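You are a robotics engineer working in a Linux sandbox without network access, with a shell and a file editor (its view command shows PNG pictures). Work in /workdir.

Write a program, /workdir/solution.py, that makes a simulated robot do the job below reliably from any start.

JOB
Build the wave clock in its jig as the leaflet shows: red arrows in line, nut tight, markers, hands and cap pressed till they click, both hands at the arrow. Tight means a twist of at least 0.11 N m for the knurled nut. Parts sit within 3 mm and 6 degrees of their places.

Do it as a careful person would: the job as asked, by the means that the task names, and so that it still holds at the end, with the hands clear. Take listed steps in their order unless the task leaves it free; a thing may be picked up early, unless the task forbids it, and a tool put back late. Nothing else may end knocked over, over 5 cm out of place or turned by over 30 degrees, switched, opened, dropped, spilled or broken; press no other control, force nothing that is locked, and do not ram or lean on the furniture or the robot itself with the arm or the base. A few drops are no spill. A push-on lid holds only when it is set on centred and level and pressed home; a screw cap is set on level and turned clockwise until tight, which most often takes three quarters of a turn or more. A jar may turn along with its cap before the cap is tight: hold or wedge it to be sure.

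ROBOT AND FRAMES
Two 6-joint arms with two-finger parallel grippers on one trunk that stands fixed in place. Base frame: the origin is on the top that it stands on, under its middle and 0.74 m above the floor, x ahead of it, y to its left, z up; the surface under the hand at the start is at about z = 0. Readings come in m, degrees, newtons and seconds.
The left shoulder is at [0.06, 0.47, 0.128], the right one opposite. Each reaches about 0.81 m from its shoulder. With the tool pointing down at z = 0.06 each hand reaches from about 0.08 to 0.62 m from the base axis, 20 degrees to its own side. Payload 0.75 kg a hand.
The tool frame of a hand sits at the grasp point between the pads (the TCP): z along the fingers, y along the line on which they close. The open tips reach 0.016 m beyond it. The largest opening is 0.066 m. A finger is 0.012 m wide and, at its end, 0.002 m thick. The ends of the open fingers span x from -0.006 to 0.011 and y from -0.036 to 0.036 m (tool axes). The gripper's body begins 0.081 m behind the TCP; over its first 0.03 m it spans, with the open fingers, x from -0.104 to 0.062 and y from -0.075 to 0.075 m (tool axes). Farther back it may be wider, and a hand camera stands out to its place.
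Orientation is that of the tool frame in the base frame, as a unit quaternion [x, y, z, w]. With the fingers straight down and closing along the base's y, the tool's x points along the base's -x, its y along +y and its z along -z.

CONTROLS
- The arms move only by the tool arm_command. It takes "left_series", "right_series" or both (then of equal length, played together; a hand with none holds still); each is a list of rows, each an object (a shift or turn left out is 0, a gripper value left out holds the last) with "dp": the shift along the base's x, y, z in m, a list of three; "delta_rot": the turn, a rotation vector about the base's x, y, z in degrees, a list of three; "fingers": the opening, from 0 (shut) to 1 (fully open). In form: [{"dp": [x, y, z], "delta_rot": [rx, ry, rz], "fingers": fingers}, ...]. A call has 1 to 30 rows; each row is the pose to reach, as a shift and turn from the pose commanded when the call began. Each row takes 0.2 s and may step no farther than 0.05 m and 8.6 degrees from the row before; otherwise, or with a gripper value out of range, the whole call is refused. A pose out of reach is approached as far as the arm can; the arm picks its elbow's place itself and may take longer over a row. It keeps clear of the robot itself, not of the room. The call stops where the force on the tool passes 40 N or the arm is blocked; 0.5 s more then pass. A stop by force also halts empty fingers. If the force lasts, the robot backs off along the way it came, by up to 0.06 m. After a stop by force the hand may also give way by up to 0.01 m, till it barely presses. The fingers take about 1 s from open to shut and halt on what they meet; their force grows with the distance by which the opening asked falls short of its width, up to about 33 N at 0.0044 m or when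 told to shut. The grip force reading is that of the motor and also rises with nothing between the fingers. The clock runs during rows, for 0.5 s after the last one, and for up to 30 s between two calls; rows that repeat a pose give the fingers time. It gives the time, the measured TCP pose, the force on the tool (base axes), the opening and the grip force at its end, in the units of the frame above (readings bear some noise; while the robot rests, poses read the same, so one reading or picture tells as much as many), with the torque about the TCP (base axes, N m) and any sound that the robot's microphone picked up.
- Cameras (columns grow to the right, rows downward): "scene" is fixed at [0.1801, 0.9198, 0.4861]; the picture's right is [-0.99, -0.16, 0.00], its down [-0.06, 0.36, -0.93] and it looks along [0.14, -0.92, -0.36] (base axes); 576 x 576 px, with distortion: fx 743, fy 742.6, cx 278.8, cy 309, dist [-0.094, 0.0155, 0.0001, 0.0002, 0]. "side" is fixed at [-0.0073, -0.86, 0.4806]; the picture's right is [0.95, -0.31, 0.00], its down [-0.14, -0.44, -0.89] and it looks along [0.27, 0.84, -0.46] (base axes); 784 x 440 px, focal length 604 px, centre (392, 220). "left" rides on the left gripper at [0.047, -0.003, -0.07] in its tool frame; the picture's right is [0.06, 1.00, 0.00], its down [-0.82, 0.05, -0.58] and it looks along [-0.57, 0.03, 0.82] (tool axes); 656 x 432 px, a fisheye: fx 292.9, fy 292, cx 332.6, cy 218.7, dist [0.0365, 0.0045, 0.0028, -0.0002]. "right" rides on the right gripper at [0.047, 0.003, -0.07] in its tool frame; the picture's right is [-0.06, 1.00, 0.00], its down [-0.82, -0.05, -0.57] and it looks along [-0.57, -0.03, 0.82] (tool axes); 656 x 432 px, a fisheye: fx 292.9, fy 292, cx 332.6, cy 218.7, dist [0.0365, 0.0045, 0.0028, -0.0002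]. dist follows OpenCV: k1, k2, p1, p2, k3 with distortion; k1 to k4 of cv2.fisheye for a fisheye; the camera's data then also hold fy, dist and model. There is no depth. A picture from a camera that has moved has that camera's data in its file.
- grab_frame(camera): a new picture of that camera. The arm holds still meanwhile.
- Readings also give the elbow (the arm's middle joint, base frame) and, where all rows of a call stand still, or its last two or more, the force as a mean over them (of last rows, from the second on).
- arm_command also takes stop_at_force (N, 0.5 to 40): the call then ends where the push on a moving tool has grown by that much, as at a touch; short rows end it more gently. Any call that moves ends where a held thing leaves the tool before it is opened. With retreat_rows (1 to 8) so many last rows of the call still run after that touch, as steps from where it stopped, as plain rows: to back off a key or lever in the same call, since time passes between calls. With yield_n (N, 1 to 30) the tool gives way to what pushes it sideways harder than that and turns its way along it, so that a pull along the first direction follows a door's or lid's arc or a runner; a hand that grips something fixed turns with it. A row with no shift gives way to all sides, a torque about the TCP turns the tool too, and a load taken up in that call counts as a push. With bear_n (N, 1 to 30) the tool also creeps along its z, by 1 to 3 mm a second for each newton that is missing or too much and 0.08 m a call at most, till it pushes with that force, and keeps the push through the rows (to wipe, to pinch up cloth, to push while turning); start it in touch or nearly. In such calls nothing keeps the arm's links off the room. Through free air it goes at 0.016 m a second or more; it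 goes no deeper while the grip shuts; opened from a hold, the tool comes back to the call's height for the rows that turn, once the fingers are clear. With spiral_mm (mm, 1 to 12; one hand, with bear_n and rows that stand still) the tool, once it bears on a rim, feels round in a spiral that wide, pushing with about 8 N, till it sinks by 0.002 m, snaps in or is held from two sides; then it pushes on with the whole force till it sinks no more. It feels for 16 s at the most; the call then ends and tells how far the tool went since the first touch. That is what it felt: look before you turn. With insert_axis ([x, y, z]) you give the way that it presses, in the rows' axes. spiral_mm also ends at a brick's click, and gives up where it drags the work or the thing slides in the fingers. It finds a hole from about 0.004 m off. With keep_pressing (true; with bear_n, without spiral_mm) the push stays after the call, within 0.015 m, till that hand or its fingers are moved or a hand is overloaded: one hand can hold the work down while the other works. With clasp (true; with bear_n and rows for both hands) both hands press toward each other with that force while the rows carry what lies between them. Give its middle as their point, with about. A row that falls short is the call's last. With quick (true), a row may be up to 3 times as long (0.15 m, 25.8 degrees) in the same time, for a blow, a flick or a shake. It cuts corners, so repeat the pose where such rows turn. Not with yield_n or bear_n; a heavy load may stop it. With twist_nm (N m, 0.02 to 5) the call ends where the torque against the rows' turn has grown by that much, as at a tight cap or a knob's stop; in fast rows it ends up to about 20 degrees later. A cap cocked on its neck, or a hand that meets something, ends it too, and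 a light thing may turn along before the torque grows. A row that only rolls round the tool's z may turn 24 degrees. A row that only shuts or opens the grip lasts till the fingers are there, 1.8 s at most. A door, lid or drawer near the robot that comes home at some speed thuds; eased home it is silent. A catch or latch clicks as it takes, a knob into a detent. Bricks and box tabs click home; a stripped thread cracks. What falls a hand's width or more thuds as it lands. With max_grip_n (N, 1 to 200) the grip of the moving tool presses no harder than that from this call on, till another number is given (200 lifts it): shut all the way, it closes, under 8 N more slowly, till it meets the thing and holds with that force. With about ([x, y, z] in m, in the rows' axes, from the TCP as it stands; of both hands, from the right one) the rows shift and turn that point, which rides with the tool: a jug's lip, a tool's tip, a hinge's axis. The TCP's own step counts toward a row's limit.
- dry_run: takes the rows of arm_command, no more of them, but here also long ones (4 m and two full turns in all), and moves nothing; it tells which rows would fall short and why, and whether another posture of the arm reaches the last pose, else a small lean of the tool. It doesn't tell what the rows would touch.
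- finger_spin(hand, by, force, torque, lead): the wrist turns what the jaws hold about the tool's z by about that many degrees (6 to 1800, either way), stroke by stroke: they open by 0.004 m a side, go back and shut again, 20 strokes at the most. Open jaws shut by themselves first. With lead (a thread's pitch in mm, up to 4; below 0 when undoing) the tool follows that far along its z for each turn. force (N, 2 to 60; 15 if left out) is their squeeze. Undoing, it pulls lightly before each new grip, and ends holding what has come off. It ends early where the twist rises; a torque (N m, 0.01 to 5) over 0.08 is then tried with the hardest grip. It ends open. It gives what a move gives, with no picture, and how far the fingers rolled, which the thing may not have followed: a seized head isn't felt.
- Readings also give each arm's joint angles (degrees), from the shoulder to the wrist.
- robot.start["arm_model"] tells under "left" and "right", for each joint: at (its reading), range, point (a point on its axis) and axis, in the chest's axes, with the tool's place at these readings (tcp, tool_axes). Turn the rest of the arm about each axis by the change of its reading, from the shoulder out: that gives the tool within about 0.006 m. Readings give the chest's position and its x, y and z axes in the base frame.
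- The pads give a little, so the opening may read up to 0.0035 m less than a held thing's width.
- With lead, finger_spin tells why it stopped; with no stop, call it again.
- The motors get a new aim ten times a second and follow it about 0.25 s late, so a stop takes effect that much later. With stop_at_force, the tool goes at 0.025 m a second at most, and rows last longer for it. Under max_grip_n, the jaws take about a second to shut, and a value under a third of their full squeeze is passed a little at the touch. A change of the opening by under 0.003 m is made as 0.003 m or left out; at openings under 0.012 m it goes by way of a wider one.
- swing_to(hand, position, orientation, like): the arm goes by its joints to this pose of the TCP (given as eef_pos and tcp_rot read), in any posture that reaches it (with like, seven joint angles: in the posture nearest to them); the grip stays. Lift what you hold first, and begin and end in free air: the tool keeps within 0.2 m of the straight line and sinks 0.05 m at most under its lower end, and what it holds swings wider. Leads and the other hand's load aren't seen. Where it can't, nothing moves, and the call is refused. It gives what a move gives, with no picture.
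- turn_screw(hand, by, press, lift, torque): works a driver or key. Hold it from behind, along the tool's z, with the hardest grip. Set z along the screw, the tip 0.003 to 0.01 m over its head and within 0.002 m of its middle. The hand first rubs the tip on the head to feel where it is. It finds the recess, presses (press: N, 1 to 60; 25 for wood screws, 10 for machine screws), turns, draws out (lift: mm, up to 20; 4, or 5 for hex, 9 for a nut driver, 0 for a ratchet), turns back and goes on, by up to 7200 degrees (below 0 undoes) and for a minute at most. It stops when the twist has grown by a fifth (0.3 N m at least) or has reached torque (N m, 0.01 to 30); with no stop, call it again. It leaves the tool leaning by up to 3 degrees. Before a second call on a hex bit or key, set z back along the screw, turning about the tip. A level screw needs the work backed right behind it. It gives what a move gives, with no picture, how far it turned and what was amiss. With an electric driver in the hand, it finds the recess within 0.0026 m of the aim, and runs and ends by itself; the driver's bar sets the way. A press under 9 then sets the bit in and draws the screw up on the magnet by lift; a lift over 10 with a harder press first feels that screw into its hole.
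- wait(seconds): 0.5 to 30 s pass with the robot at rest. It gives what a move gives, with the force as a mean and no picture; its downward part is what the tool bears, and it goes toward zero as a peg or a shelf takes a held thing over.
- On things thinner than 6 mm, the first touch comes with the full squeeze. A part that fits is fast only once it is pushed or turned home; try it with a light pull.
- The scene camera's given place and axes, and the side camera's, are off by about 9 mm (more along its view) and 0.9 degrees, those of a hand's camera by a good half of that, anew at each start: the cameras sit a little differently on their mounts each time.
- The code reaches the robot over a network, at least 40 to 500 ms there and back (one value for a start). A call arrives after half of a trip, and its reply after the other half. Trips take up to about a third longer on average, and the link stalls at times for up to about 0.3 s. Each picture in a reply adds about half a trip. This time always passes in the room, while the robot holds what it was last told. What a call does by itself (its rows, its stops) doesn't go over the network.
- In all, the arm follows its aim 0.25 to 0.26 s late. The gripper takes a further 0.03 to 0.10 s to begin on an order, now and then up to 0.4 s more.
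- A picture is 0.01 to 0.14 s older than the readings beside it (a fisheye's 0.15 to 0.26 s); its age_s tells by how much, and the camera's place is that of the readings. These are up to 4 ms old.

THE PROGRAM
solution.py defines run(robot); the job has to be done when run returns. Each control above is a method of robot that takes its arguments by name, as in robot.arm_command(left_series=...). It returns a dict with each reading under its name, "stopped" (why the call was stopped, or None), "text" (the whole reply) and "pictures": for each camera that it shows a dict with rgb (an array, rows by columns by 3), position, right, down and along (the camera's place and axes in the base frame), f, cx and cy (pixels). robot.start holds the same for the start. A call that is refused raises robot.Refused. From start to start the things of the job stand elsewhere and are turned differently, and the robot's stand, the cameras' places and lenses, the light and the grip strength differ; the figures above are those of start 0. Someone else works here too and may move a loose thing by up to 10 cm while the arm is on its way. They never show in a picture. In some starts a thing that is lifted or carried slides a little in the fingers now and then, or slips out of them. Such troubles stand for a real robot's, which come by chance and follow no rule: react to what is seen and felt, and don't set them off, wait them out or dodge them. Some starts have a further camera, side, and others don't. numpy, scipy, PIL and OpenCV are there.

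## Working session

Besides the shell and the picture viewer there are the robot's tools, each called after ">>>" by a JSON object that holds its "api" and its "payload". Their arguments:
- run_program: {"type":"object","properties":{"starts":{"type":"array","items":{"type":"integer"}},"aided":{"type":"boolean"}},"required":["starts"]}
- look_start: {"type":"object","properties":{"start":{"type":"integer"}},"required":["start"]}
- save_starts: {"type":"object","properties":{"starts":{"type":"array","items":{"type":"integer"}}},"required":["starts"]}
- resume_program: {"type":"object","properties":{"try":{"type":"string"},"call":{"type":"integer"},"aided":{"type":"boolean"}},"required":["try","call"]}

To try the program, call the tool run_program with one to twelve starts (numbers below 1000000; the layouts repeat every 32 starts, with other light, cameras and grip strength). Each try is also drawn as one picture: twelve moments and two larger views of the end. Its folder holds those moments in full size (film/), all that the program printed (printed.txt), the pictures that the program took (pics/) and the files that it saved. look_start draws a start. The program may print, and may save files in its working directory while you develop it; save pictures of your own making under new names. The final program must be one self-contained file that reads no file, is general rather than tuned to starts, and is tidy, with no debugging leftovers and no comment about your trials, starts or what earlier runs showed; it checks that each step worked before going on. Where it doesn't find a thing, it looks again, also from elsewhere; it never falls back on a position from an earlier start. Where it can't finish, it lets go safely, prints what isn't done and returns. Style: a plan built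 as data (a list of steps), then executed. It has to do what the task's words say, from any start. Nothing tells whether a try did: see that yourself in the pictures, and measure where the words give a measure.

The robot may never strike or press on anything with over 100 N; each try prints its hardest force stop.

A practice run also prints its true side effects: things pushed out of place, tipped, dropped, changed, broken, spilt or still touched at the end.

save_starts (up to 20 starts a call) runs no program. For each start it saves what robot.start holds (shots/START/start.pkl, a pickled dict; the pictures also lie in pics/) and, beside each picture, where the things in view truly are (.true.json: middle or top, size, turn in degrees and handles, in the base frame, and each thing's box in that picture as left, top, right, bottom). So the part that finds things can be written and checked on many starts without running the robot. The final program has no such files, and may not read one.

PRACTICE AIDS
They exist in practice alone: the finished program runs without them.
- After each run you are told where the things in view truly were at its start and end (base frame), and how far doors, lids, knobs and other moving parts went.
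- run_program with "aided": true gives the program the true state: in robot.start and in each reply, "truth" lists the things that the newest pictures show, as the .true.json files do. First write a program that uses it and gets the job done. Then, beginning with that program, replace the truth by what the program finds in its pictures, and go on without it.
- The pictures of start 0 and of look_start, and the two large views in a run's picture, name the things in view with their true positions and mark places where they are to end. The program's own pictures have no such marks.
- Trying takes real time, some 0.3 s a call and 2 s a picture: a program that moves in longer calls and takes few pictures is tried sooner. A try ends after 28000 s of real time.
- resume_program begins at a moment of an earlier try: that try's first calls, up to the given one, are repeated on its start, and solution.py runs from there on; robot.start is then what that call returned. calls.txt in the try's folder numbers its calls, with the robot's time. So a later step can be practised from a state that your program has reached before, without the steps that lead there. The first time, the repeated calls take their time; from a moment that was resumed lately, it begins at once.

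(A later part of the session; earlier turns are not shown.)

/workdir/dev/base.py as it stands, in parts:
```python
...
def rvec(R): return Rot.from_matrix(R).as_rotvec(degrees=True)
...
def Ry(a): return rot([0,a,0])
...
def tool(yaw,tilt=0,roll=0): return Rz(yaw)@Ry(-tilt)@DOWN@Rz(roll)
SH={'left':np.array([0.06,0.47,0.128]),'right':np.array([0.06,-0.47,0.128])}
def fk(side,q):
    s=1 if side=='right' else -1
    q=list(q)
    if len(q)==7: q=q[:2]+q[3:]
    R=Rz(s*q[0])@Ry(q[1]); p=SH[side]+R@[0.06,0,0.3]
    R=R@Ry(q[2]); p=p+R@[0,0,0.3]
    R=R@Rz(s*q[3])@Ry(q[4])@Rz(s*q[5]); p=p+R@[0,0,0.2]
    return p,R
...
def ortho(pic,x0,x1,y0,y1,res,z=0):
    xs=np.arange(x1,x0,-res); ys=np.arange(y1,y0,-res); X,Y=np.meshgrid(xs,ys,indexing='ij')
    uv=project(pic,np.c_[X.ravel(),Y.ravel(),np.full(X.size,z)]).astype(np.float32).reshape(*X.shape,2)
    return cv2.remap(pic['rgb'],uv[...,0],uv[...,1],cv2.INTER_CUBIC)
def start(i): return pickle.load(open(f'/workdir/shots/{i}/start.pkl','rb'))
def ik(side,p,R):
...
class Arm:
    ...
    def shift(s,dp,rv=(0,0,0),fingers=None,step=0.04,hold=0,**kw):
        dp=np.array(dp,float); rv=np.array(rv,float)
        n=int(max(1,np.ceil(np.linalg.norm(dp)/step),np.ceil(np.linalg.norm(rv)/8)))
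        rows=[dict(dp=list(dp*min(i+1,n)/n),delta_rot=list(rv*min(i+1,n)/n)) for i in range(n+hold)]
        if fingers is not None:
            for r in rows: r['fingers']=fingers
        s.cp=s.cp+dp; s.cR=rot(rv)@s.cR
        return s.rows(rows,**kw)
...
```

View /workdir/tmp/m.png

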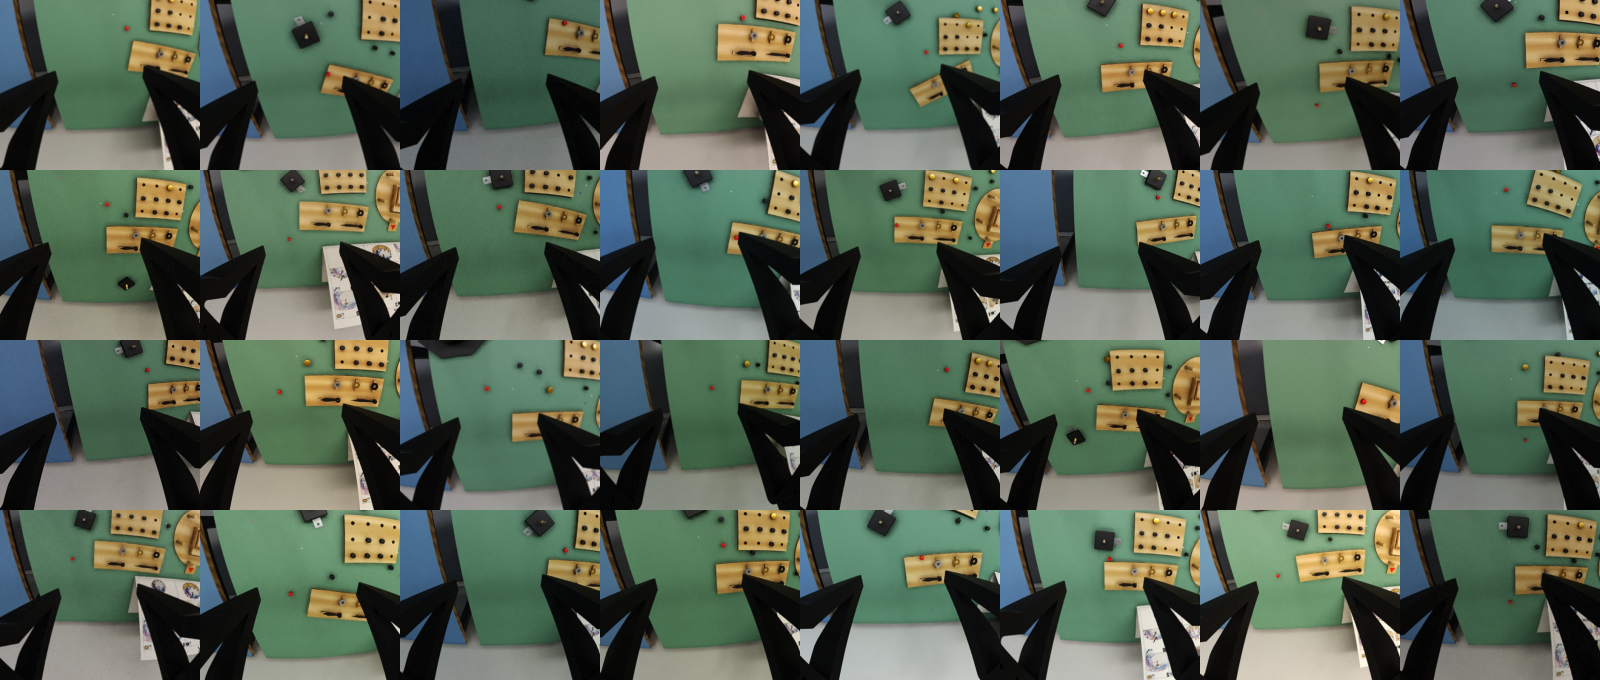

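```bash
cd /workdir; cat >> dev/base.py <<'EOF'
def jac(side,q):
    q=np.asarray(q,float); p,R=fk(side,q); J=np.zeros((6,6))
    for i in range(6):
        d=np.zeros(6); d[i]=1e-3; p2,R2=fk(side,q+d); J[:3,i]=(p2-p)/1e-3; J[3:,i]=rvec(R2@R.T)/1e-3
    return J
def fuse(side,q7,p,R):
    q=np.delete(np.array(q7,float),2); p0,R0=fk(side,q); J=jac(side,q)
    A=np.vstack([np.eye(6)/0.03,J[:3]/0.00006,J[3:]/0.035]); b=np.r_[np.zeros(6),(p-p0)/0.00006,rvec(R@R0.T)/0.035]
    return q+np.linalg.lstsq(A,b,rcond=None)[0]
EOF
cat > solution.py <<'EOF'
import sys,time; sys.path.insert(0,'/workdir/dev')
from base import *
def run(robot):
    L=Arm(robot,'left'); R=Arm(robot,'right'); log=[]; slog=[]
    rng=np.random.default_rng(1)
    tr={t['name']:np.array(t['centre']) for t in robot.start['truth']}
    def goto(A,p,Rt,**kw):
        q=ik(A.side,p,Rt)
        if q is None or q[2]<24 or q[1]>68 or abs(q[4])>120: return False
        A.shift(np.array(p)-A.cp,rvec(Rt@A.cR.T),**kw); return True
    def snap(A,tag):
        pic=A.pic(); log.append(dict(side=A.side,tag=tag,q=A.q.copy(),p=A.p.copy(),R=A.R.copy(),w=A.w,F=A.F.copy(),cp=A.cp.copy(),cR=A.cR.copy(),pic=pic))
    def view(A,T,tilt,roll,h,tag,off=20):
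        T=np.array(T,float); yaw=np.degrees(np.arctan2(*(T-SH[A.side])[[1,0]]))
        Rt=tool(yaw,tilt,roll); ax=Rt@Ry(-off)@[0,0,1]
        cam=T-ax*(h+0.085-T[2])/-ax[2]; p=cam-Rt@[0.047,0,-0.07]
        if p[2]<0.075 or p[0]>0.46: return
        if goto(A,p,Rt): snap(A,tag)
    D=tr['poured clock dial']; J=np.array([0.25,0.05,0.03]) if D[0]>0.275 and D[0]<0.283 else np.array([0.34,0.05,0.03])
    goto(L,[0.3,0.3,0.2],tool(-35))
    for tilt,roll,h in ((0,0,.2),(0,60,.15),(0,-60,.15),(-20,0,.15),(15,0,.12),(-20,90,.12),(0,120,.1),(0,30,.09),(-10,-30,.09),(20,-100,.13)):
        view(L,D,tilt,roll,h,'dial')
    goto(L,[0.3,0.2,0.2],tool(-45))
    for tilt,roll,h in ((0,0,.2),(-20,0,.17),(0,60,.15),(0,110,.12),(-15,30,.1),(0,-60,.15),(10,-100,.13),(20,0,.1),(0,0,.09)):
        view(L,J,tilt,roll,h,'jig')
    goto(L,[0.3,0.1,0.14],tool(-55))
    W=np.array([.2,1.3,.75,.45,.5,.3])
    def servo_test(A):
        s=np.zeros(6); q=fuse(A.side,A.q,A.p,A.R); p0=A.p.copy(); R0=A.R.copy()
        for k in range(10):
            T=p0+rng.normal(size=3)*0.002; qt=ik(A.side,T,R0); errs=[]
            for it in range(6):
                d=qt-q; act=np.abs(d)>np.array([.02,.05,.04,.05,.05,.2])
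                dc=np.where(act,d+0.7*(np.sign(d)*W/2-s),0)
                qc=ik(A.side,A.cp,A.cR)+dc; pc,Rc=fk(A.side,qc); A.shift(pc-A.cp,rvec(Rc@A.cR.T))
                q2=fuse(A.side,A.q,A.p,A.R); mv=q2-q; q=q2
                s=np.clip(s+dc-mv,-W/2,W/2); s=np.where(np.abs(mv)>0.1,np.sign(mv)*W/2,s)
                slog.append((A.side,k,it,d,dc,mv,A.p-T))
    servo_test(L)
    goto(L,[0.35,0.45,0.25],tool(0))
    for A in (L,R):
        goto(A,[0.42,SH[A.side][1]*0.95,0.25],tool(0,45))
        for f in (1,0.6,0.3,0.15,0):
            A.shift([0,0,0],fingers=f,hold=4); snap(A,'fing')
        goto(A,[0.35,SH[A.side][1]*0.9,0.25],tool(0,0)); snap(A,'closed')
        A.shift([0,0,0],fingers=1,hold=2)
    N=tr['brass washer']; M=tr['clock movement']
    for tilt,roll,h in ((0,0,.1),(0,70,.09),(0,-70,.09),(30,0,.08)): view(R,M,tilt,roll,h,'mov',off=28)
    Tm=np.array([N[0]-0.12,N[1]+0.015,0.012])
    for tilt,roll,h in ((0,0,.2),(-15,0,.12),(0,60,.12),(0,-60,.12),(20,0,.09),(0,110,.08),(0,0,.08)): view(R,Tm,tilt,roll,h,'tray')
    for tilt,roll,h in ((0,0,.15),(-10,40,.08),(0,-40,.08),(25,0,.08),(0,100,.1)): view(R,N+[0.02,0,0],tilt,roll,h,'parts')
    goto(R,[0.25,-0.15,0.2],tool(55,10))
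    for tilt,roll,h in ((10,0,.2),(30,0,.12),(20,60,.15),(20,-60,.15),(35,0,.085)): view(R,J,tilt,roll,h,'jig')
    goto(R,[0.3,0.03,0.1],tool(64,35)); servo_test(R)
    pickle.dump((log,slog),open('log.pkl','wb'))
EOF
```

```text
(no output)
```

>>> {"api": "run_program", "payload": {"starts": [7,9,31], "aided": true}}

```text
start 7: the program ran to its end; ended at 291 s after 232 calls; force stops 0; side effects: none; picture: runs/006_start7/film.png
truly, at the start (base frame, m): clock movement middle [0.312, -0.411, 0.027], turned 35.0 degrees; poured clock dial middle [0.262, 0.298, 0.043], turned -95.0 degrees; rubber washer middle [0.407, -0.141, 0.018], turned -88.0 degrees; brass washer middle [0.408, -0.201, 0.017], turned -88.0 degrees; knurled nut middle [0.41, -0.261, 0.019], turned -88.0 degrees; large hour marker middle [0.095, -0.017, 0.008], turned -29.0 degrees; large hour marker middle [0.252, -0.17, 0.014], turned -90.0 degrees; large hour marker middle [0.21, -0.12, 0.008], turned -91.0 degrees; large hour marker middle [0.136, -0.248, 0.008], turned -51.0 degrees; small hour marker middle [0.292, -0.13, 0.014], turned -90.0 degrees; small hour marker middle [0.292, -0.17, 0.014], turned -90.0 degrees; small hour marker middle [0.292, -0.21, 0.014], turned -90.0 degrees; small hour marker middle [0.277, -0.317, 0.008], turned -36.0 degrees; small hour marker middle [0.394, -0.067, 0.008], turned 31.0 degrees; small hour marker middle [0.332, -0.17, 0.014], turned -90.0 degrees; small hour marker middle [0.332, -0.21, 0.014], turned -90.0 degrees
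truly, at the end (base frame, m): clock movement middle [0.312, -0.411, 0.027], turned 35.0 degrees; poured clock dial middle [0.262, 0.298, 0.043], turned -95.0 degrees; rubber washer middle [0.407, -0.141, 0.018], turned -88.0 degrees; brass washer middle [0.408, -0.201, 0.017], turned -88.0 degrees; knurled nut middle [0.41, -0.261, 0.019], turned -88.0 degrees; large hour marker middle [0.095, -0.017, 0.008], turned -29.0 degrees; large hour marker middle [0.252, -0.17, 0.014], turned -90.0 degrees; large hour marker middle [0.21, -0.12, 0.008], turned -91.0 degrees; large hour marker middle [0.136, -0.248, 0.008], turned -51.0 degrees; small hour marker middle [0.292, -0.13, 0.014], turned -90.0 degrees; small hour marker middle [0.292, -0.17, 0.014], turned -90.0 degrees; small hour marker middle [0.292, -0.21, 0.014], turned -90.0 degrees; small hour marker middle [0.277, -0.317, 0.008], turned -36.0 degrees; small hour marker middle [0.394, -0.067, 0.008], turned 31.0 degrees; small hour marker middle [0.332, -0.17, 0.014], turned -90.0 degrees; small hour marker middle [0.332, -0.21, 0.014], turned -90.0 degrees

start 9: the program ran to its end; ended at 319 s after 230 calls; force stops 0; side effects: none; picture: runs/006_start9/film.png
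truly, at the start (base frame, m): clock movement middle [0.232, -0.349, 0.027], turned -53.0 degrees; poured clock dial middle [0.28, 0.289, 0.043], turned -106.0 degrees; rubber washer middle [0.331, -0.125, 0.018], turned -93.0 degrees; brass washer middle [0.328, -0.185, 0.017], turned -93.0 degrees; knurled nut middle [0.325, -0.244, 0.019], turned -93.0 degrees; large hour marker middle [0.094, -0.094, 0.008], turned 155.0 degrees; large hour marker middle [0.112, -0.013, 0.008], turned -27.0 degrees; large hour marker middle [0.058, -0.242, 0.008], turned -75.0 degrees; large hour marker middle [0.099, -0.179, 0.008], turned -120.0 degrees; small hour marker middle [0.199, -0.133, 0.014], turned -85.0 degrees; small hour marker middle [0.202, -0.172, 0.014], turned -85.0 degrees; small hour marker middle [0.206, -0.212, 0.014], turned -85.0 degrees; small hour marker middle [0.209, -0.252, 0.014], turned -85.0 degrees; small hour marker middle [0.239, -0.129, 0.014], turned -85.0 degrees; small hour marker middle [0.242, -0.169, 0.014], turned -85.0 degrees; small hour marker middle [0.246, -0.209, 0.014], turned -85.0 degrees
truly, at the end (base frame, m): clock movement middle [0.232, -0.349, 0.027], turned -53.0 degrees; poured clock dial middle [0.28, 0.289, 0.043], turned -106.0 degrees; rubber washer middle [0.331, -0.125, 0.018], turned -93.0 degrees; brass washer middle [0.328, -0.185, 0.017], turned -93.0 degrees; knurled nut middle [0.325, -0.244, 0.019], turned -93.0 degrees; large hour marker middle [0.094, -0.094, 0.008], turned 155.0 degrees; large hour marker middle [0.112, -0.013, 0.008], turned -27.0 degrees; large hour marker middle [0.058, -0.242, 0.008], turned -75.0 degrees; large hour marker middle [0.099, -0.179, 0.008], turned -120.0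 degrees; small hour marker middle [0.199, -0.133, 0.014], turned -85.0 degrees; small hour marker middle [0.202, -0.172, 0.014], turned -85.0 degrees; small hour marker middle [0.206, -0.212, 0.014], turned -85.0 degrees; small hour marker middle [0.209, -0.252, 0.014], turned -85.0 degrees; small hour marker middle [0.239, -0.129, 0.014], turned -85.0 degrees; small hour marker middle [0.242, -0.169, 0.014], turned -85.0 degrees; small hour marker middle [0.246, -0.209, 0.014], turned -85.0 degrees

start 31: the program ran to its end; ended at 330 s after 230 calls; force stops 0; side effects: none; picture: runs/006_start31/film.png
truly, at the start (base frame, m): clock movement middle [0.268, -0.362, 0.027], turned 175.0 degrees; poured clock dial middle [0.294, 0.302, 0.043], turned -131.0 degrees; rubber washer middle [0.41, -0.145, 0.018], turned -90.0 degrees; brass washer middle [0.41, -0.205, 0.017], turned -90.0 degrees; knurled nut middle [0.41, -0.265, 0.019], turned -90.0 degrees; large hour marker middle [0.275, -0.073, 0.008], turned 76.0 degrees; large hour marker middle [0.252, -0.17, 0.014], turned -90.0 degrees; large hour marker middle [0.176, -0.17, 0.008], turned -37.0 degrees; large hour marker middle [0.129, -0.249, 0.008], turned 112.0 degrees; small hour marker middle [0.292, -0.13, 0.014], turned -90.0 degrees; small hour marker middle [0.292, -0.17, 0.014], turned -90.0 degrees; small hour marker middle [0.292, -0.21, 0.014], turned -90.0 degrees; small hour marker middle [0.292, -0.25, 0.014], turned -90.0 degrees; small hour marker middle [0.335, -0.08, 0.008], turned -102.0 degrees; small hour marker middle [0.364, -0.171, 0.008], turned -17.0 degrees; small hour marker middle [0.332, -0.21, 0.014], turned -90.0 degrees
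truly, at the end (base frame, m): clock movement middle [0.268, -0.362, 0.027], turned 175.0 degrees; poured clock dial middle [0.294, 0.302, 0.043], turned -131.0 degrees; rubber washer middle [0.41, -0.145, 0.018], turned -90.0 degrees; brass washer middle [0.41, -0.205, 0.017], turned -90.0 degrees; knurled nut middle [0.41, -0.265, 0.019], turned -90.0 degrees; large hour marker middle [0.275, -0.073, 0.008], turned 76.0 degrees; large hour marker middle [0.252, -0.17, 0.014], turned -90.0 degrees; large hour marker middle [0.176, -0.17, 0.008], turned -37.0 degrees; large hour marker middle [0.129, -0.249, 0.008], turned 112.0 degrees; small hour marker middle [0.292, -0.13, 0.014], turned -90.0 degrees; small hour marker middle [0.292, -0.17, 0.014], turned -90.0 degrees; small hour marker middle [0.292, -0.21, 0.014], turned -90.0 degrees; small hour marker middle [0.292, -0.25, 0.014], turned -90.0 degrees; small hour marker middle [0.335, -0.08, 0.008], turned -102.0 degrees; small hour marker middle [0.364, -0.171, 0.008], turned -17.0 degrees; small hour marker middle [0.332, -0.21, 0.014], turned -90.0 degrees
```

```bash
cd /workdir/dev; python3 - <<'EOF'
from base import *
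for st in (7,9,31):
    log,slog=pickle.load(open(f'../runs/006_start{st}/log.pkl','rb'))
    for side in SH:
        E=np.array([e[-1] for e in slog if e[0]==side]).reshape(10,6,3)*1000
        print(st,side,'horiz rms by iter',np.sqrt((E[...,:2]**2).sum(-1).mean(0)).round(2),'z',np.sqrt((E[...,2]**2).mean(0)).round(2))
log,slog=pickle.load(open(f'../runs/006_start7/log.pkl','rb'))
print([(i,l['side'][0],l['tag']) for i,l in enumerate(log)])
def sheet(idx,f,cols=3,s=0.8):
    ims=[cv2.putText(cv2.resize(log[i]['pic']['rgb'],None,fx=s,fy=s,interpolation=cv2.INTER_AREA),str(i),(3,15),0,0.5,(255,0,255)) for i in idx]
    while len(ims)%cols: ims.append(ims[0]*0)
    cv2.imwrite(f,np.vstack([np.hstack(ims[k:k+cols]) for k in range(0,len(ims),cols)])[:,:,::-1])
sheet([0,3,7,11,14,18,19,21,23],'../tmp/m0.png'); sheet([31,34,39,41,43,45,46,49,51],'../tmp/m1.png')
EOF
```

```text
7 left horiz rms by iter [1.63 1.29 1.05 0.89 1.27 0.97] z [1.29 1.28 0.94 0.83 1.48 1.12]
7 right horiz rms by iter [1.29 0.97 1.62 1.01 1.13 0.95] z [2.95 1.81 1.87 1.21 0.97 1.07]
9 left horiz rms by iter [1.09 0.96 0.94 0.64 0.6  0.74] z [2.13 1.18 1.33 0.92 1.19 1.5 ]
9 right horiz rms by iter [1.96 1.31 1.57 1.05 1.48 1.12] z [1.42 1.65 1.84 0.83 1.84 1.02]
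31 left horiz rms by iter [1.54 0.89 1.07 1.47 1.28 1.1 ] z [1.3  1.18 0.86 0.81 1.6  1.2 ]
31 right horiz rms by iter [1.81 1.31 1.1  0.91 1.2  1.28] z [1.74 1.26 1.31 1.78 1.48 0.96]
[(0, 'l', 'dial'), (1, 'l', 'dial'), (2, 'l', 'dial'), (3, 'l', 'dial'), (4, 'l', 'dial'), (5, 'l', 'dial'), (6, 'l', 'dial'), (7, 'l', 'dial'), (8, 'l', 'dial'), (9, 'l', 'dial'), (10, 'l', 'jig'), (11, 'l', 'jig'), (12, 'l', 'jig'), (13, 'l', 'jig'), (14, 'l', 'jig'), (15, 'l', 'jig'), (16, 'l', 'jig'), (17, 'l', 'jig'), (18, 'l', 'fing'), (19, 'l', 'fing'), (20, 'l', 'fing'), (21, 'l', 'fing'), (22, 'l', 'fing'), (23, 'l', 'closed'), (24, 'r', 'fing'), (25, 'r', 'fing'), (26, 'r', 'fing'), (27, 'r', 'fing'), (28, 'r', 'fing'), (29, 'r', 'closed'), (30, 'r', 'mov'), (31, 'r', 'mov'), (32, 'r', 'mov'), (33, 'r', 'mov'), (34, 'r', 'tray'), (35, 'r', 'tray'), (36, 'r', 'tray'), (37, 'r', 'tray'), (38, 'r', 'tray'), (39, 'r', 'tray'), (40, 'r', 'tray'), (41, 'r', 'parts'), (42, 'r', 'parts'), (43, 'r', 'parts'), (44, 'r', 'parts'), (45, 'r', 'parts'), (46, 'r', 'jig'), (47, 'r', 'jig'), (48, 'r', 'jig'), (49, 'r', 'jig'), (50, 'r', 'jig')]Traceback (most recent call last):
  File "<stdin>", line 13, in <module>
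  File "<stdin>", line 10, in sheet
IndexError: list index out of range
```

View /workdir/tmp/m0.png

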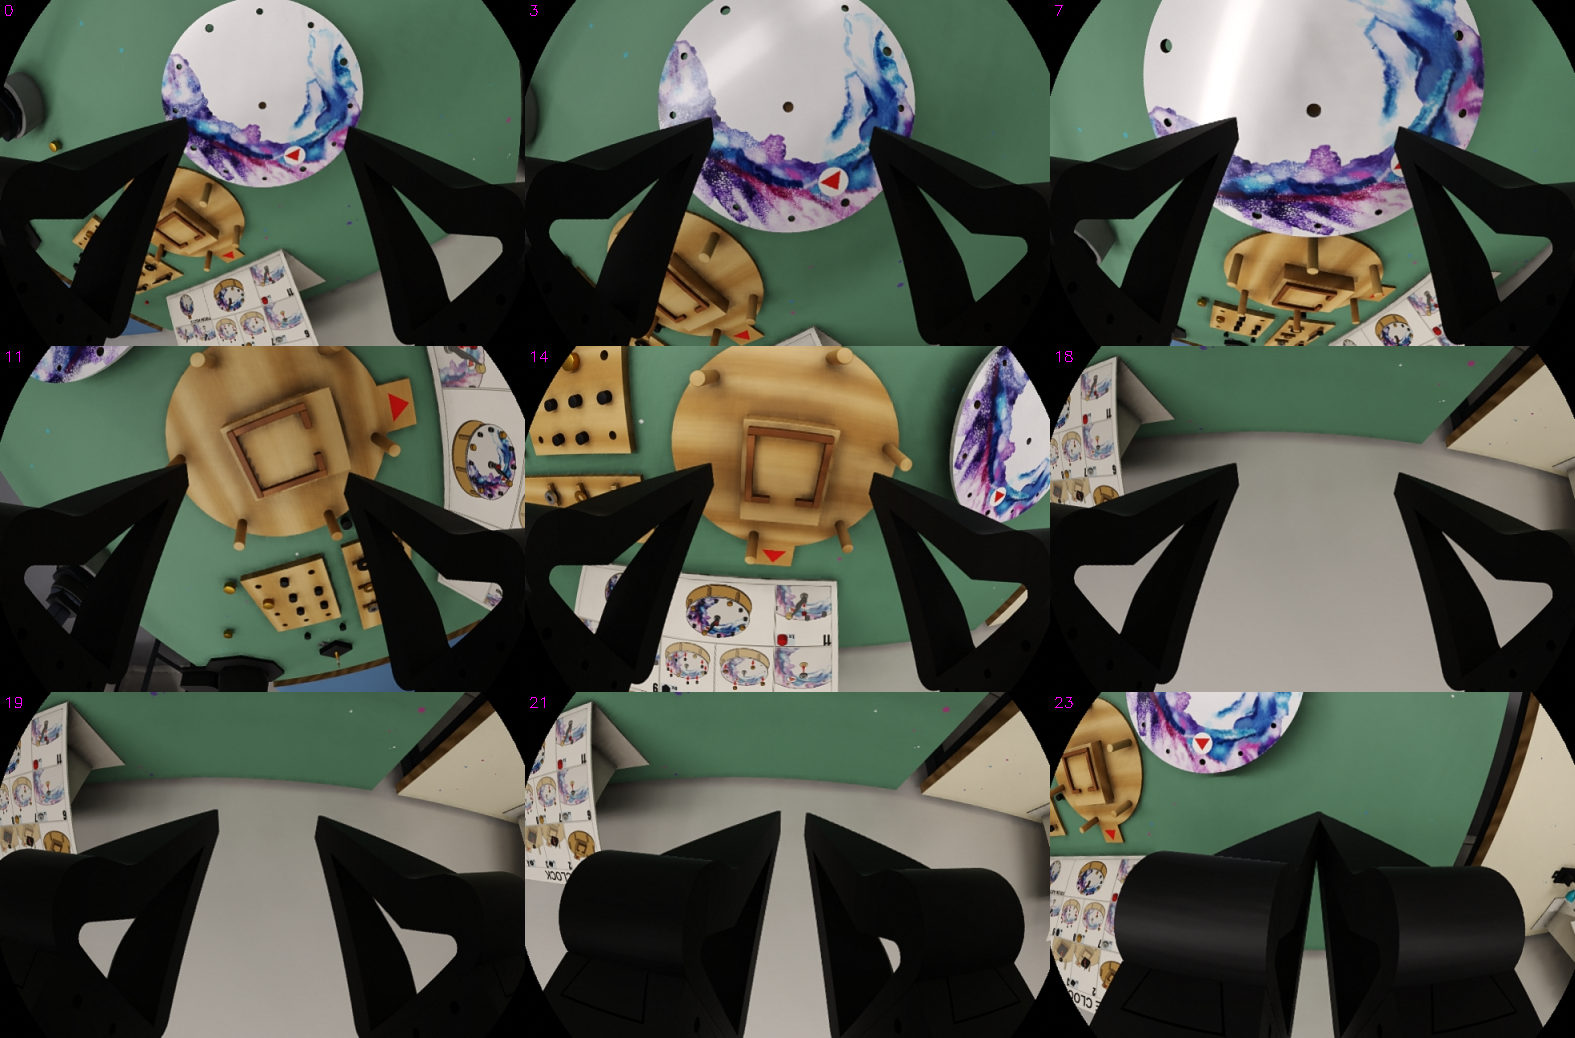

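View /workdir/tmp/m1.png

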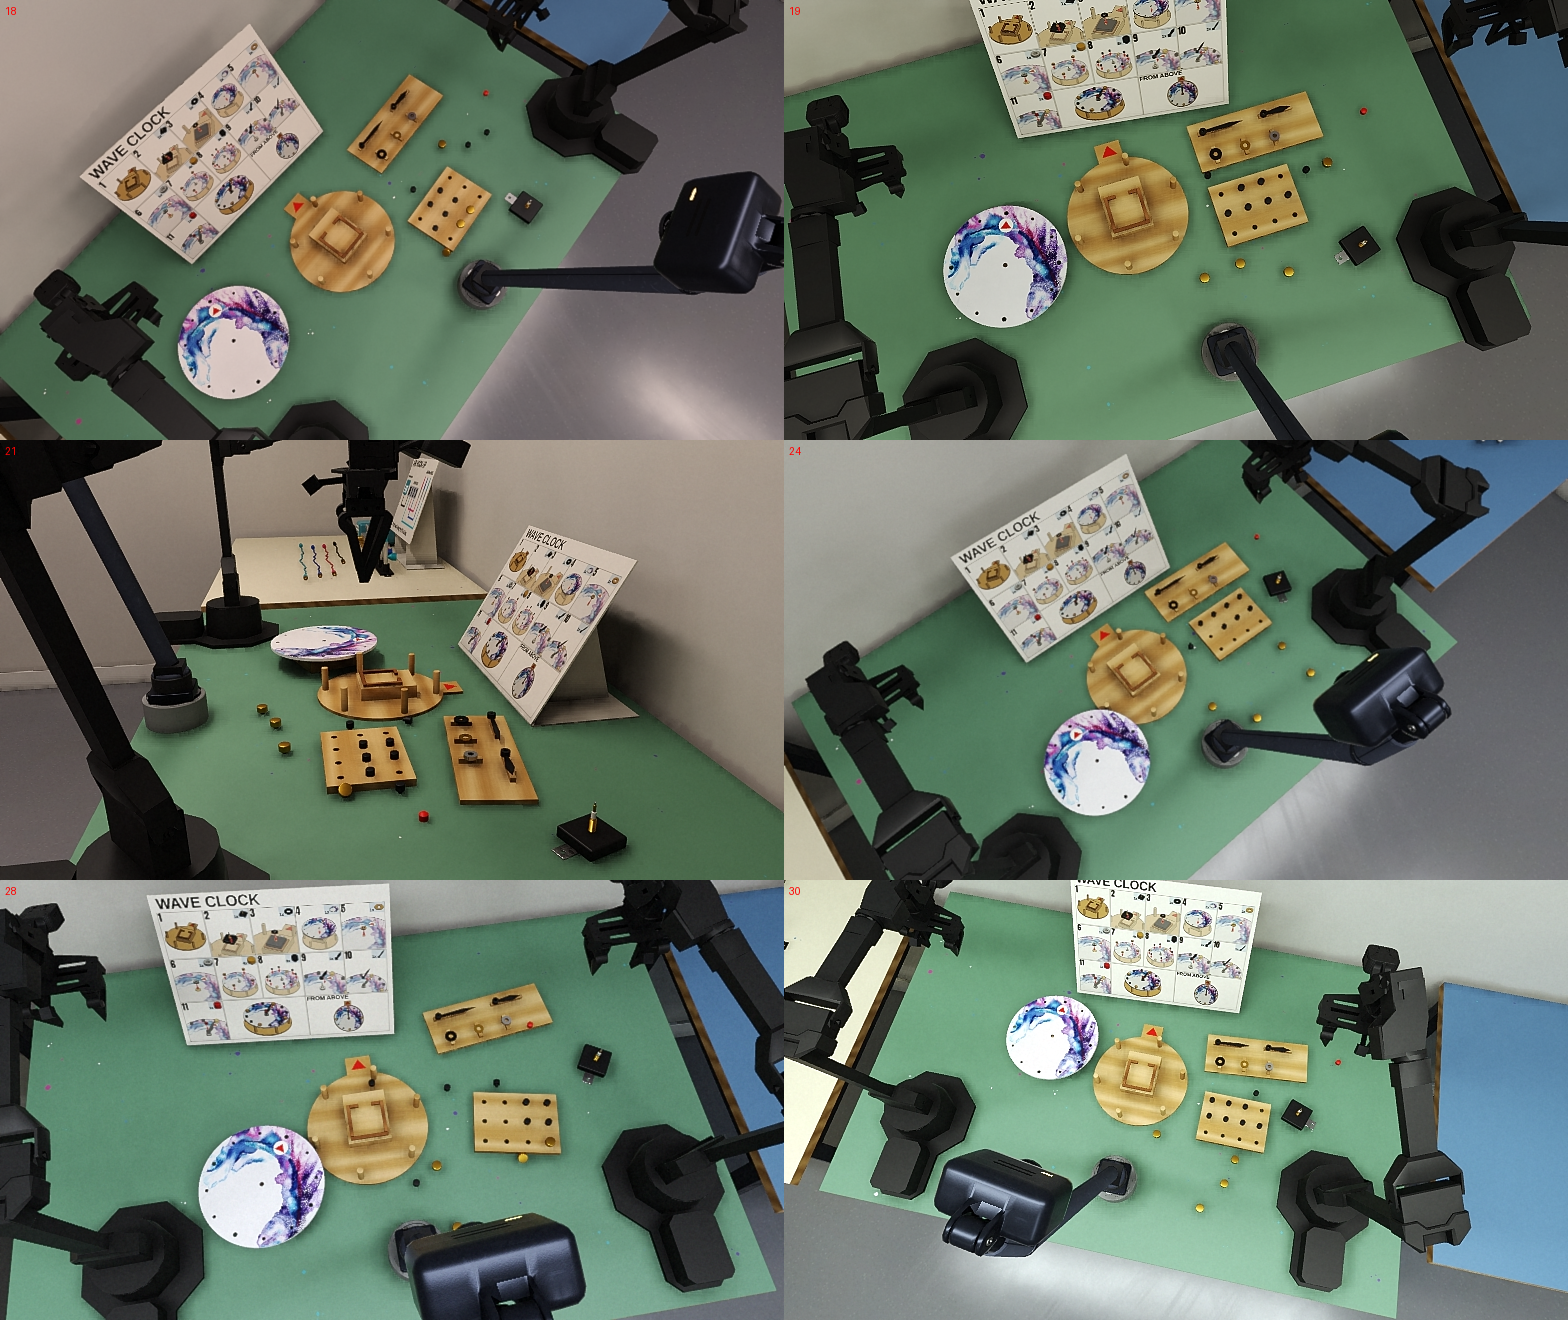

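```bash
cd /workdir/dev; cat >> base.py <<'EOF'
def sheet(ims,f='/workdir/tmp/m.png',cols=3,s=1.0,labels=None,crop=None):
    out=[]
    for k,im in enumerate(ims):
        if crop: im=im[crop[1]:crop[3],crop[0]:crop[2]]
        im=cv2.resize(np.ascontiguousarray(im),None,fx=s,fy=s,interpolation=cv2.INTER_AREA if s<1 else cv2.INTER_CUBIC)
        if im.ndim==2: im=cv2.cvtColor(im,cv2.COLOR_GRAY2RGB)
        if labels is not None: cv2.putText(im,str(labels[k]),(3,13),0,0.45,(255,0,255))
        out.append(im)
    h=max(o.shape[0] for o in out); w=max(o.shape[1] for o in out); cols=min(cols,len(out))
    W=np.zeros((h*((len(out)+cols-1)//cols),w*cols,3),np.uint8)
    for k,o in enumerate(out): W[(k//cols)*h:(k//cols)*h+o.shape[0],(k%cols)*w:(k%cols)*w+o.shape[1]]=o
    cv2.imwrite(f,W[:,:,::-1])
EOF
python3 - <<'EOF'
from base import *
log,slog=pickle.load(open(f'../runs/006_start7/log.pkl','rb'))
idx=[30,33,40,38,42,44,43,50]
sheet([log[i]['pic']['rgb'] for i in idx],cols=2,s=1.5,labels=idx,crop=(110,0,560,210))
np.set_printoptions(precision=2,floatmode='fixed',sign=' ')
for e in slog[:24]: print(e[2],'d',e[3],'dc',e[4],'mv',e[5],e[6]*1000)
EOF
```

```text
0 d [-0.20 -0.27  0.27  0.01 -0.05 -0.24] dc [-0.27 -0.72  0.53  0.00  0.00 -0.34] mv [-0.08 -0.76  0.64  0.03 -0.00 -0.09] [-1.89  1.16  1.94]
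1 d [-0.12  0.50 -0.37 -0.01 -0.05 -0.14] dc [-0.12  1.41 -0.89  0.00  0.00  0.00] mv [-0.25 -0.05  0.02  0.02 -0.01 -0.28] [-0.39  2.16  2.24]
2 d [ 0.13  0.54 -0.39 -0.03 -0.03  0.14] dc [ 0.27  0.54 -0.39  0.00  0.00  0.00] mv [ 0.03  0.46 -0.55  0.00 -0.08  0.01] [ 1.01 -0.34  1.54]
3 d [ 0.10  0.09  0.16 -0.04  0.05  0.13] dc [ 0.10  0.09  0.69  0.00  0.00  0.00] mv [ 0.18  0.16  0.16 -0.04 -0.01  0.20] [-0.39 -0.44 -0.46]
4 d [-0.08 -0.07  0.00  0.01  0.06 -0.07] dc [-0.22 -0.98  0.00  0.00  0.16  0.00] mv [-0.03 -0.00  0.24  0.02  0.03 -0.01] [-0.99  0.66 -1.66]
5 d [-0.05 -0.07 -0.24 -0.01  0.03 -0.06] dc [-0.06 -0.29 -0.76  0.00  0.00  0.00] mv [ 0.00 -0.05 -0.41 -0.00  0.18  0.00] [-0.29 -0.44  0.84]
0 d [ 0.29 -0.39  0.71 -0.00 -0.30  0.29] dc [ 0.43 -0.45  1.23  0.00 -0.65  0.29] mv [ 0.31 -0.11  0.42  0.02 -0.41  0.20] [ 0.61 -1.51 -0.69]
1 d [-0.03 -0.28  0.28 -0.03  0.11  0.08] dc [-0.17 -0.28  0.28  0.00  0.46  0.00] mv [ 0.01 -0.43  0.55 -0.00  0.10  0.05] [-0.99  0.89 -0.19]
2 d [-0.03  0.15 -0.27 -0.03  0.01  0.04] dc [-0.05  1.06 -0.80  0.00  0.00  0.00] mv [ 0.00 -0.05 -0.09  0.02 -0.02  0.00] [-0.79  0.39  0.61]
3 d [-0.04  0.19 -0.18 -0.05  0.03  0.04] dc [-0.04  0.33 -0.21  0.00  0.00  0.00] mv [-0.05  0.00 -0.15 -0.05  0.00 -0.14] [ 0.01  0.19  1.31]
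4 d [ 0.01  0.19 -0.03  0.00  0.02  0.18] dc [ 0.00  0.19  0.00  0.00  0.00  0.00] mv [-0.07  0.29 -0.33 -0.06 -0.03  0.32] [ 1.51 -0.81  0.71]
5 d [ 0.08 -0.10  0.30  0.07  0.06 -0.15] dc [ 0.16 -1.01  0.82  0.19  0.12  0.00] mv [-0.05 -0.02  0.24  0.07 -0.04 -0.15] [ 1.11  0.09 -0.29]
0 d [ 0.01  0.19 -0.31 -0.01  0.21 -0.12] dc [ 0.00  0.88 -0.84  0.00  0.21  0.00] mv [ 0.01  0.01 -0.03  0.08  0.09 -0.00] [-0.83  0.64 -0.03]
1 d [-0.01  0.18 -0.28 -0.09  0.12 -0.12] dc [ 0.00  0.26 -0.28 -0.31  0.12  0.00] mv [-0.00  0.09 -0.43 -0.08  0.27  0.01] [-0.03 -0.06  1.47]
2 d [-0.00  0.09  0.14 -0.01 -0.15 -0.12] dc [ 0.00  0.09  0.67  0.00 -0.50  0.00] mv [-0.00  0.05 -0.00  0.02 -0.22 -0.00] [ 0.37 -0.76  1.07]
3 d [-0.00  0.05  0.14 -0.03  0.07 -0.12] dc [ 0.00  0.00  0.20  0.00  0.42  0.00] mv [-0.00  0.12 -0.02 -0.08  0.24  0.01] [ 0.17  0.04  0.27]
4 d [-0.00 -0.08  0.16  0.05 -0.17 -0.13] dc [ 0.00 -0.99  0.16  0.00 -0.52  0.00] mv [ 0.03  0.02  0.03 -0.24  0.10  0.03] [ 0.37  0.74 -0.03]
5 d [-0.03 -0.10  0.13  0.29 -0.27 -0.16] dc [-0.14 -0.30  0.13  0.60 -0.27  0.00] mv [-0.05 -0.05  0.15  0.43 -0.43  0.01] [-0.03 -0.56 -0.43]
0 d [-0.08  0.30 -0.60 -0.15  0.41 -0.27] dc [-0.13  1.17 -1.13 -0.46  0.76 -0.27] mv [ 0.05  0.03 -0.38 -0.14  0.42 -0.03] [-1.49  0.34  0.91]
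1 d [-0.13  0.26 -0.22 -0.01 -0.02 -0.24] dc [-0.13  0.34 -0.22  0.00  0.00 -0.24] mv [-0.23  0.17 -0.05  0.03  0.03 -0.15] [-0.09  1.14 -0.09]
2 d [ 0.09  0.10 -0.17 -0.04 -0.04 -0.09] dc [ 0.23  0.10 -0.17  0.00  0.00  0.00] mv [-0.07  0.27 -0.34  0.09 -0.00 -0.54] [ 1.01 -0.06 -0.39]
3 d [ 0.17 -0.17  0.17 -0.13 -0.04  0.46] dc [ 0.17 -1.08  0.70 -0.13  0.00  0.67] mv [ 0.29 -0.01  0.05 -0.24 -0.02  0.82] [-0.29 -0.66 -0.59]
4 d [-0.12 -0.16  0.13  0.11 -0.02 -0.37] dc [-0.26 -0.32  0.20  0.42  0.00 -0.58] mv [-0.02 -0.02  0.11  0.14 -0.00 -0.30] [-0.79 -0.46 -0.99]
5 d [-0.10 -0.14  0.02 -0.03 -0.02 -0.06] dc [-0.10 -0.14  0.00  0.00  0.00  0.00] mv [-0.24 -0.23  0.37  0.36 -0.02 -0.48] [-1.19  1.24 -1.09]
```

View /workdir/tmp/m.png

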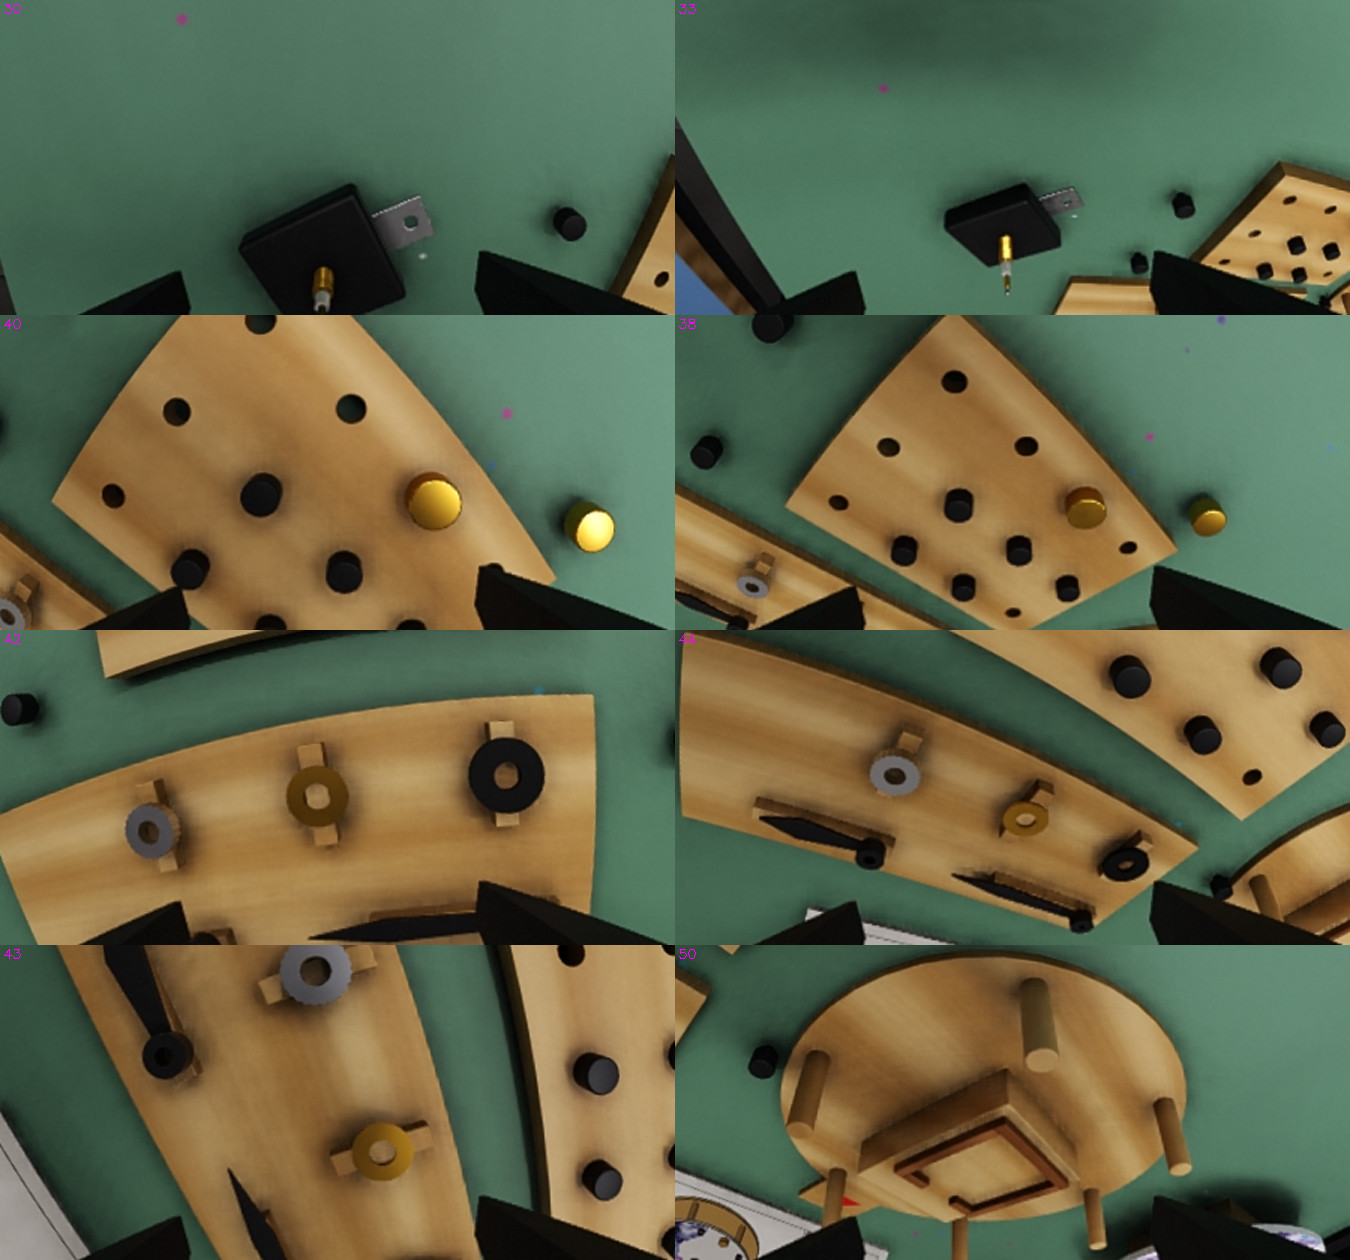

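```bash
cd /workdir/dev; python3 - <<'EOF'
from base import *
ims=[];lab=[]
for st in (7,9,31):
    log,slog=pickle.load(open(f'../runs/006_start{st}/log.pkl','rb'))
    T=[t for t in json.load(open(f'../shots/{st}/pics/000_scene.true.json'))['things'] if 'dial' in t['name']][0]
    c=T['centre']
    for i in (0,3,5,7):
        o=ortho(log[i]['pic'],c[0]-.14,c[0]+.14,c[1]-.14,c[1]+.14,0.0008,0.046)
        cv2.circle(o,(175,175),137,(255,255,0),1); cv2.circle(o,(175,175),2,(255,0,0),1)
        ims.append(o); lab.append(f'{st} {i} yaw {T["yaw"]}')
sheet(ims,cols=4,labels=lab)
EOF
```

```text
(no output)
```

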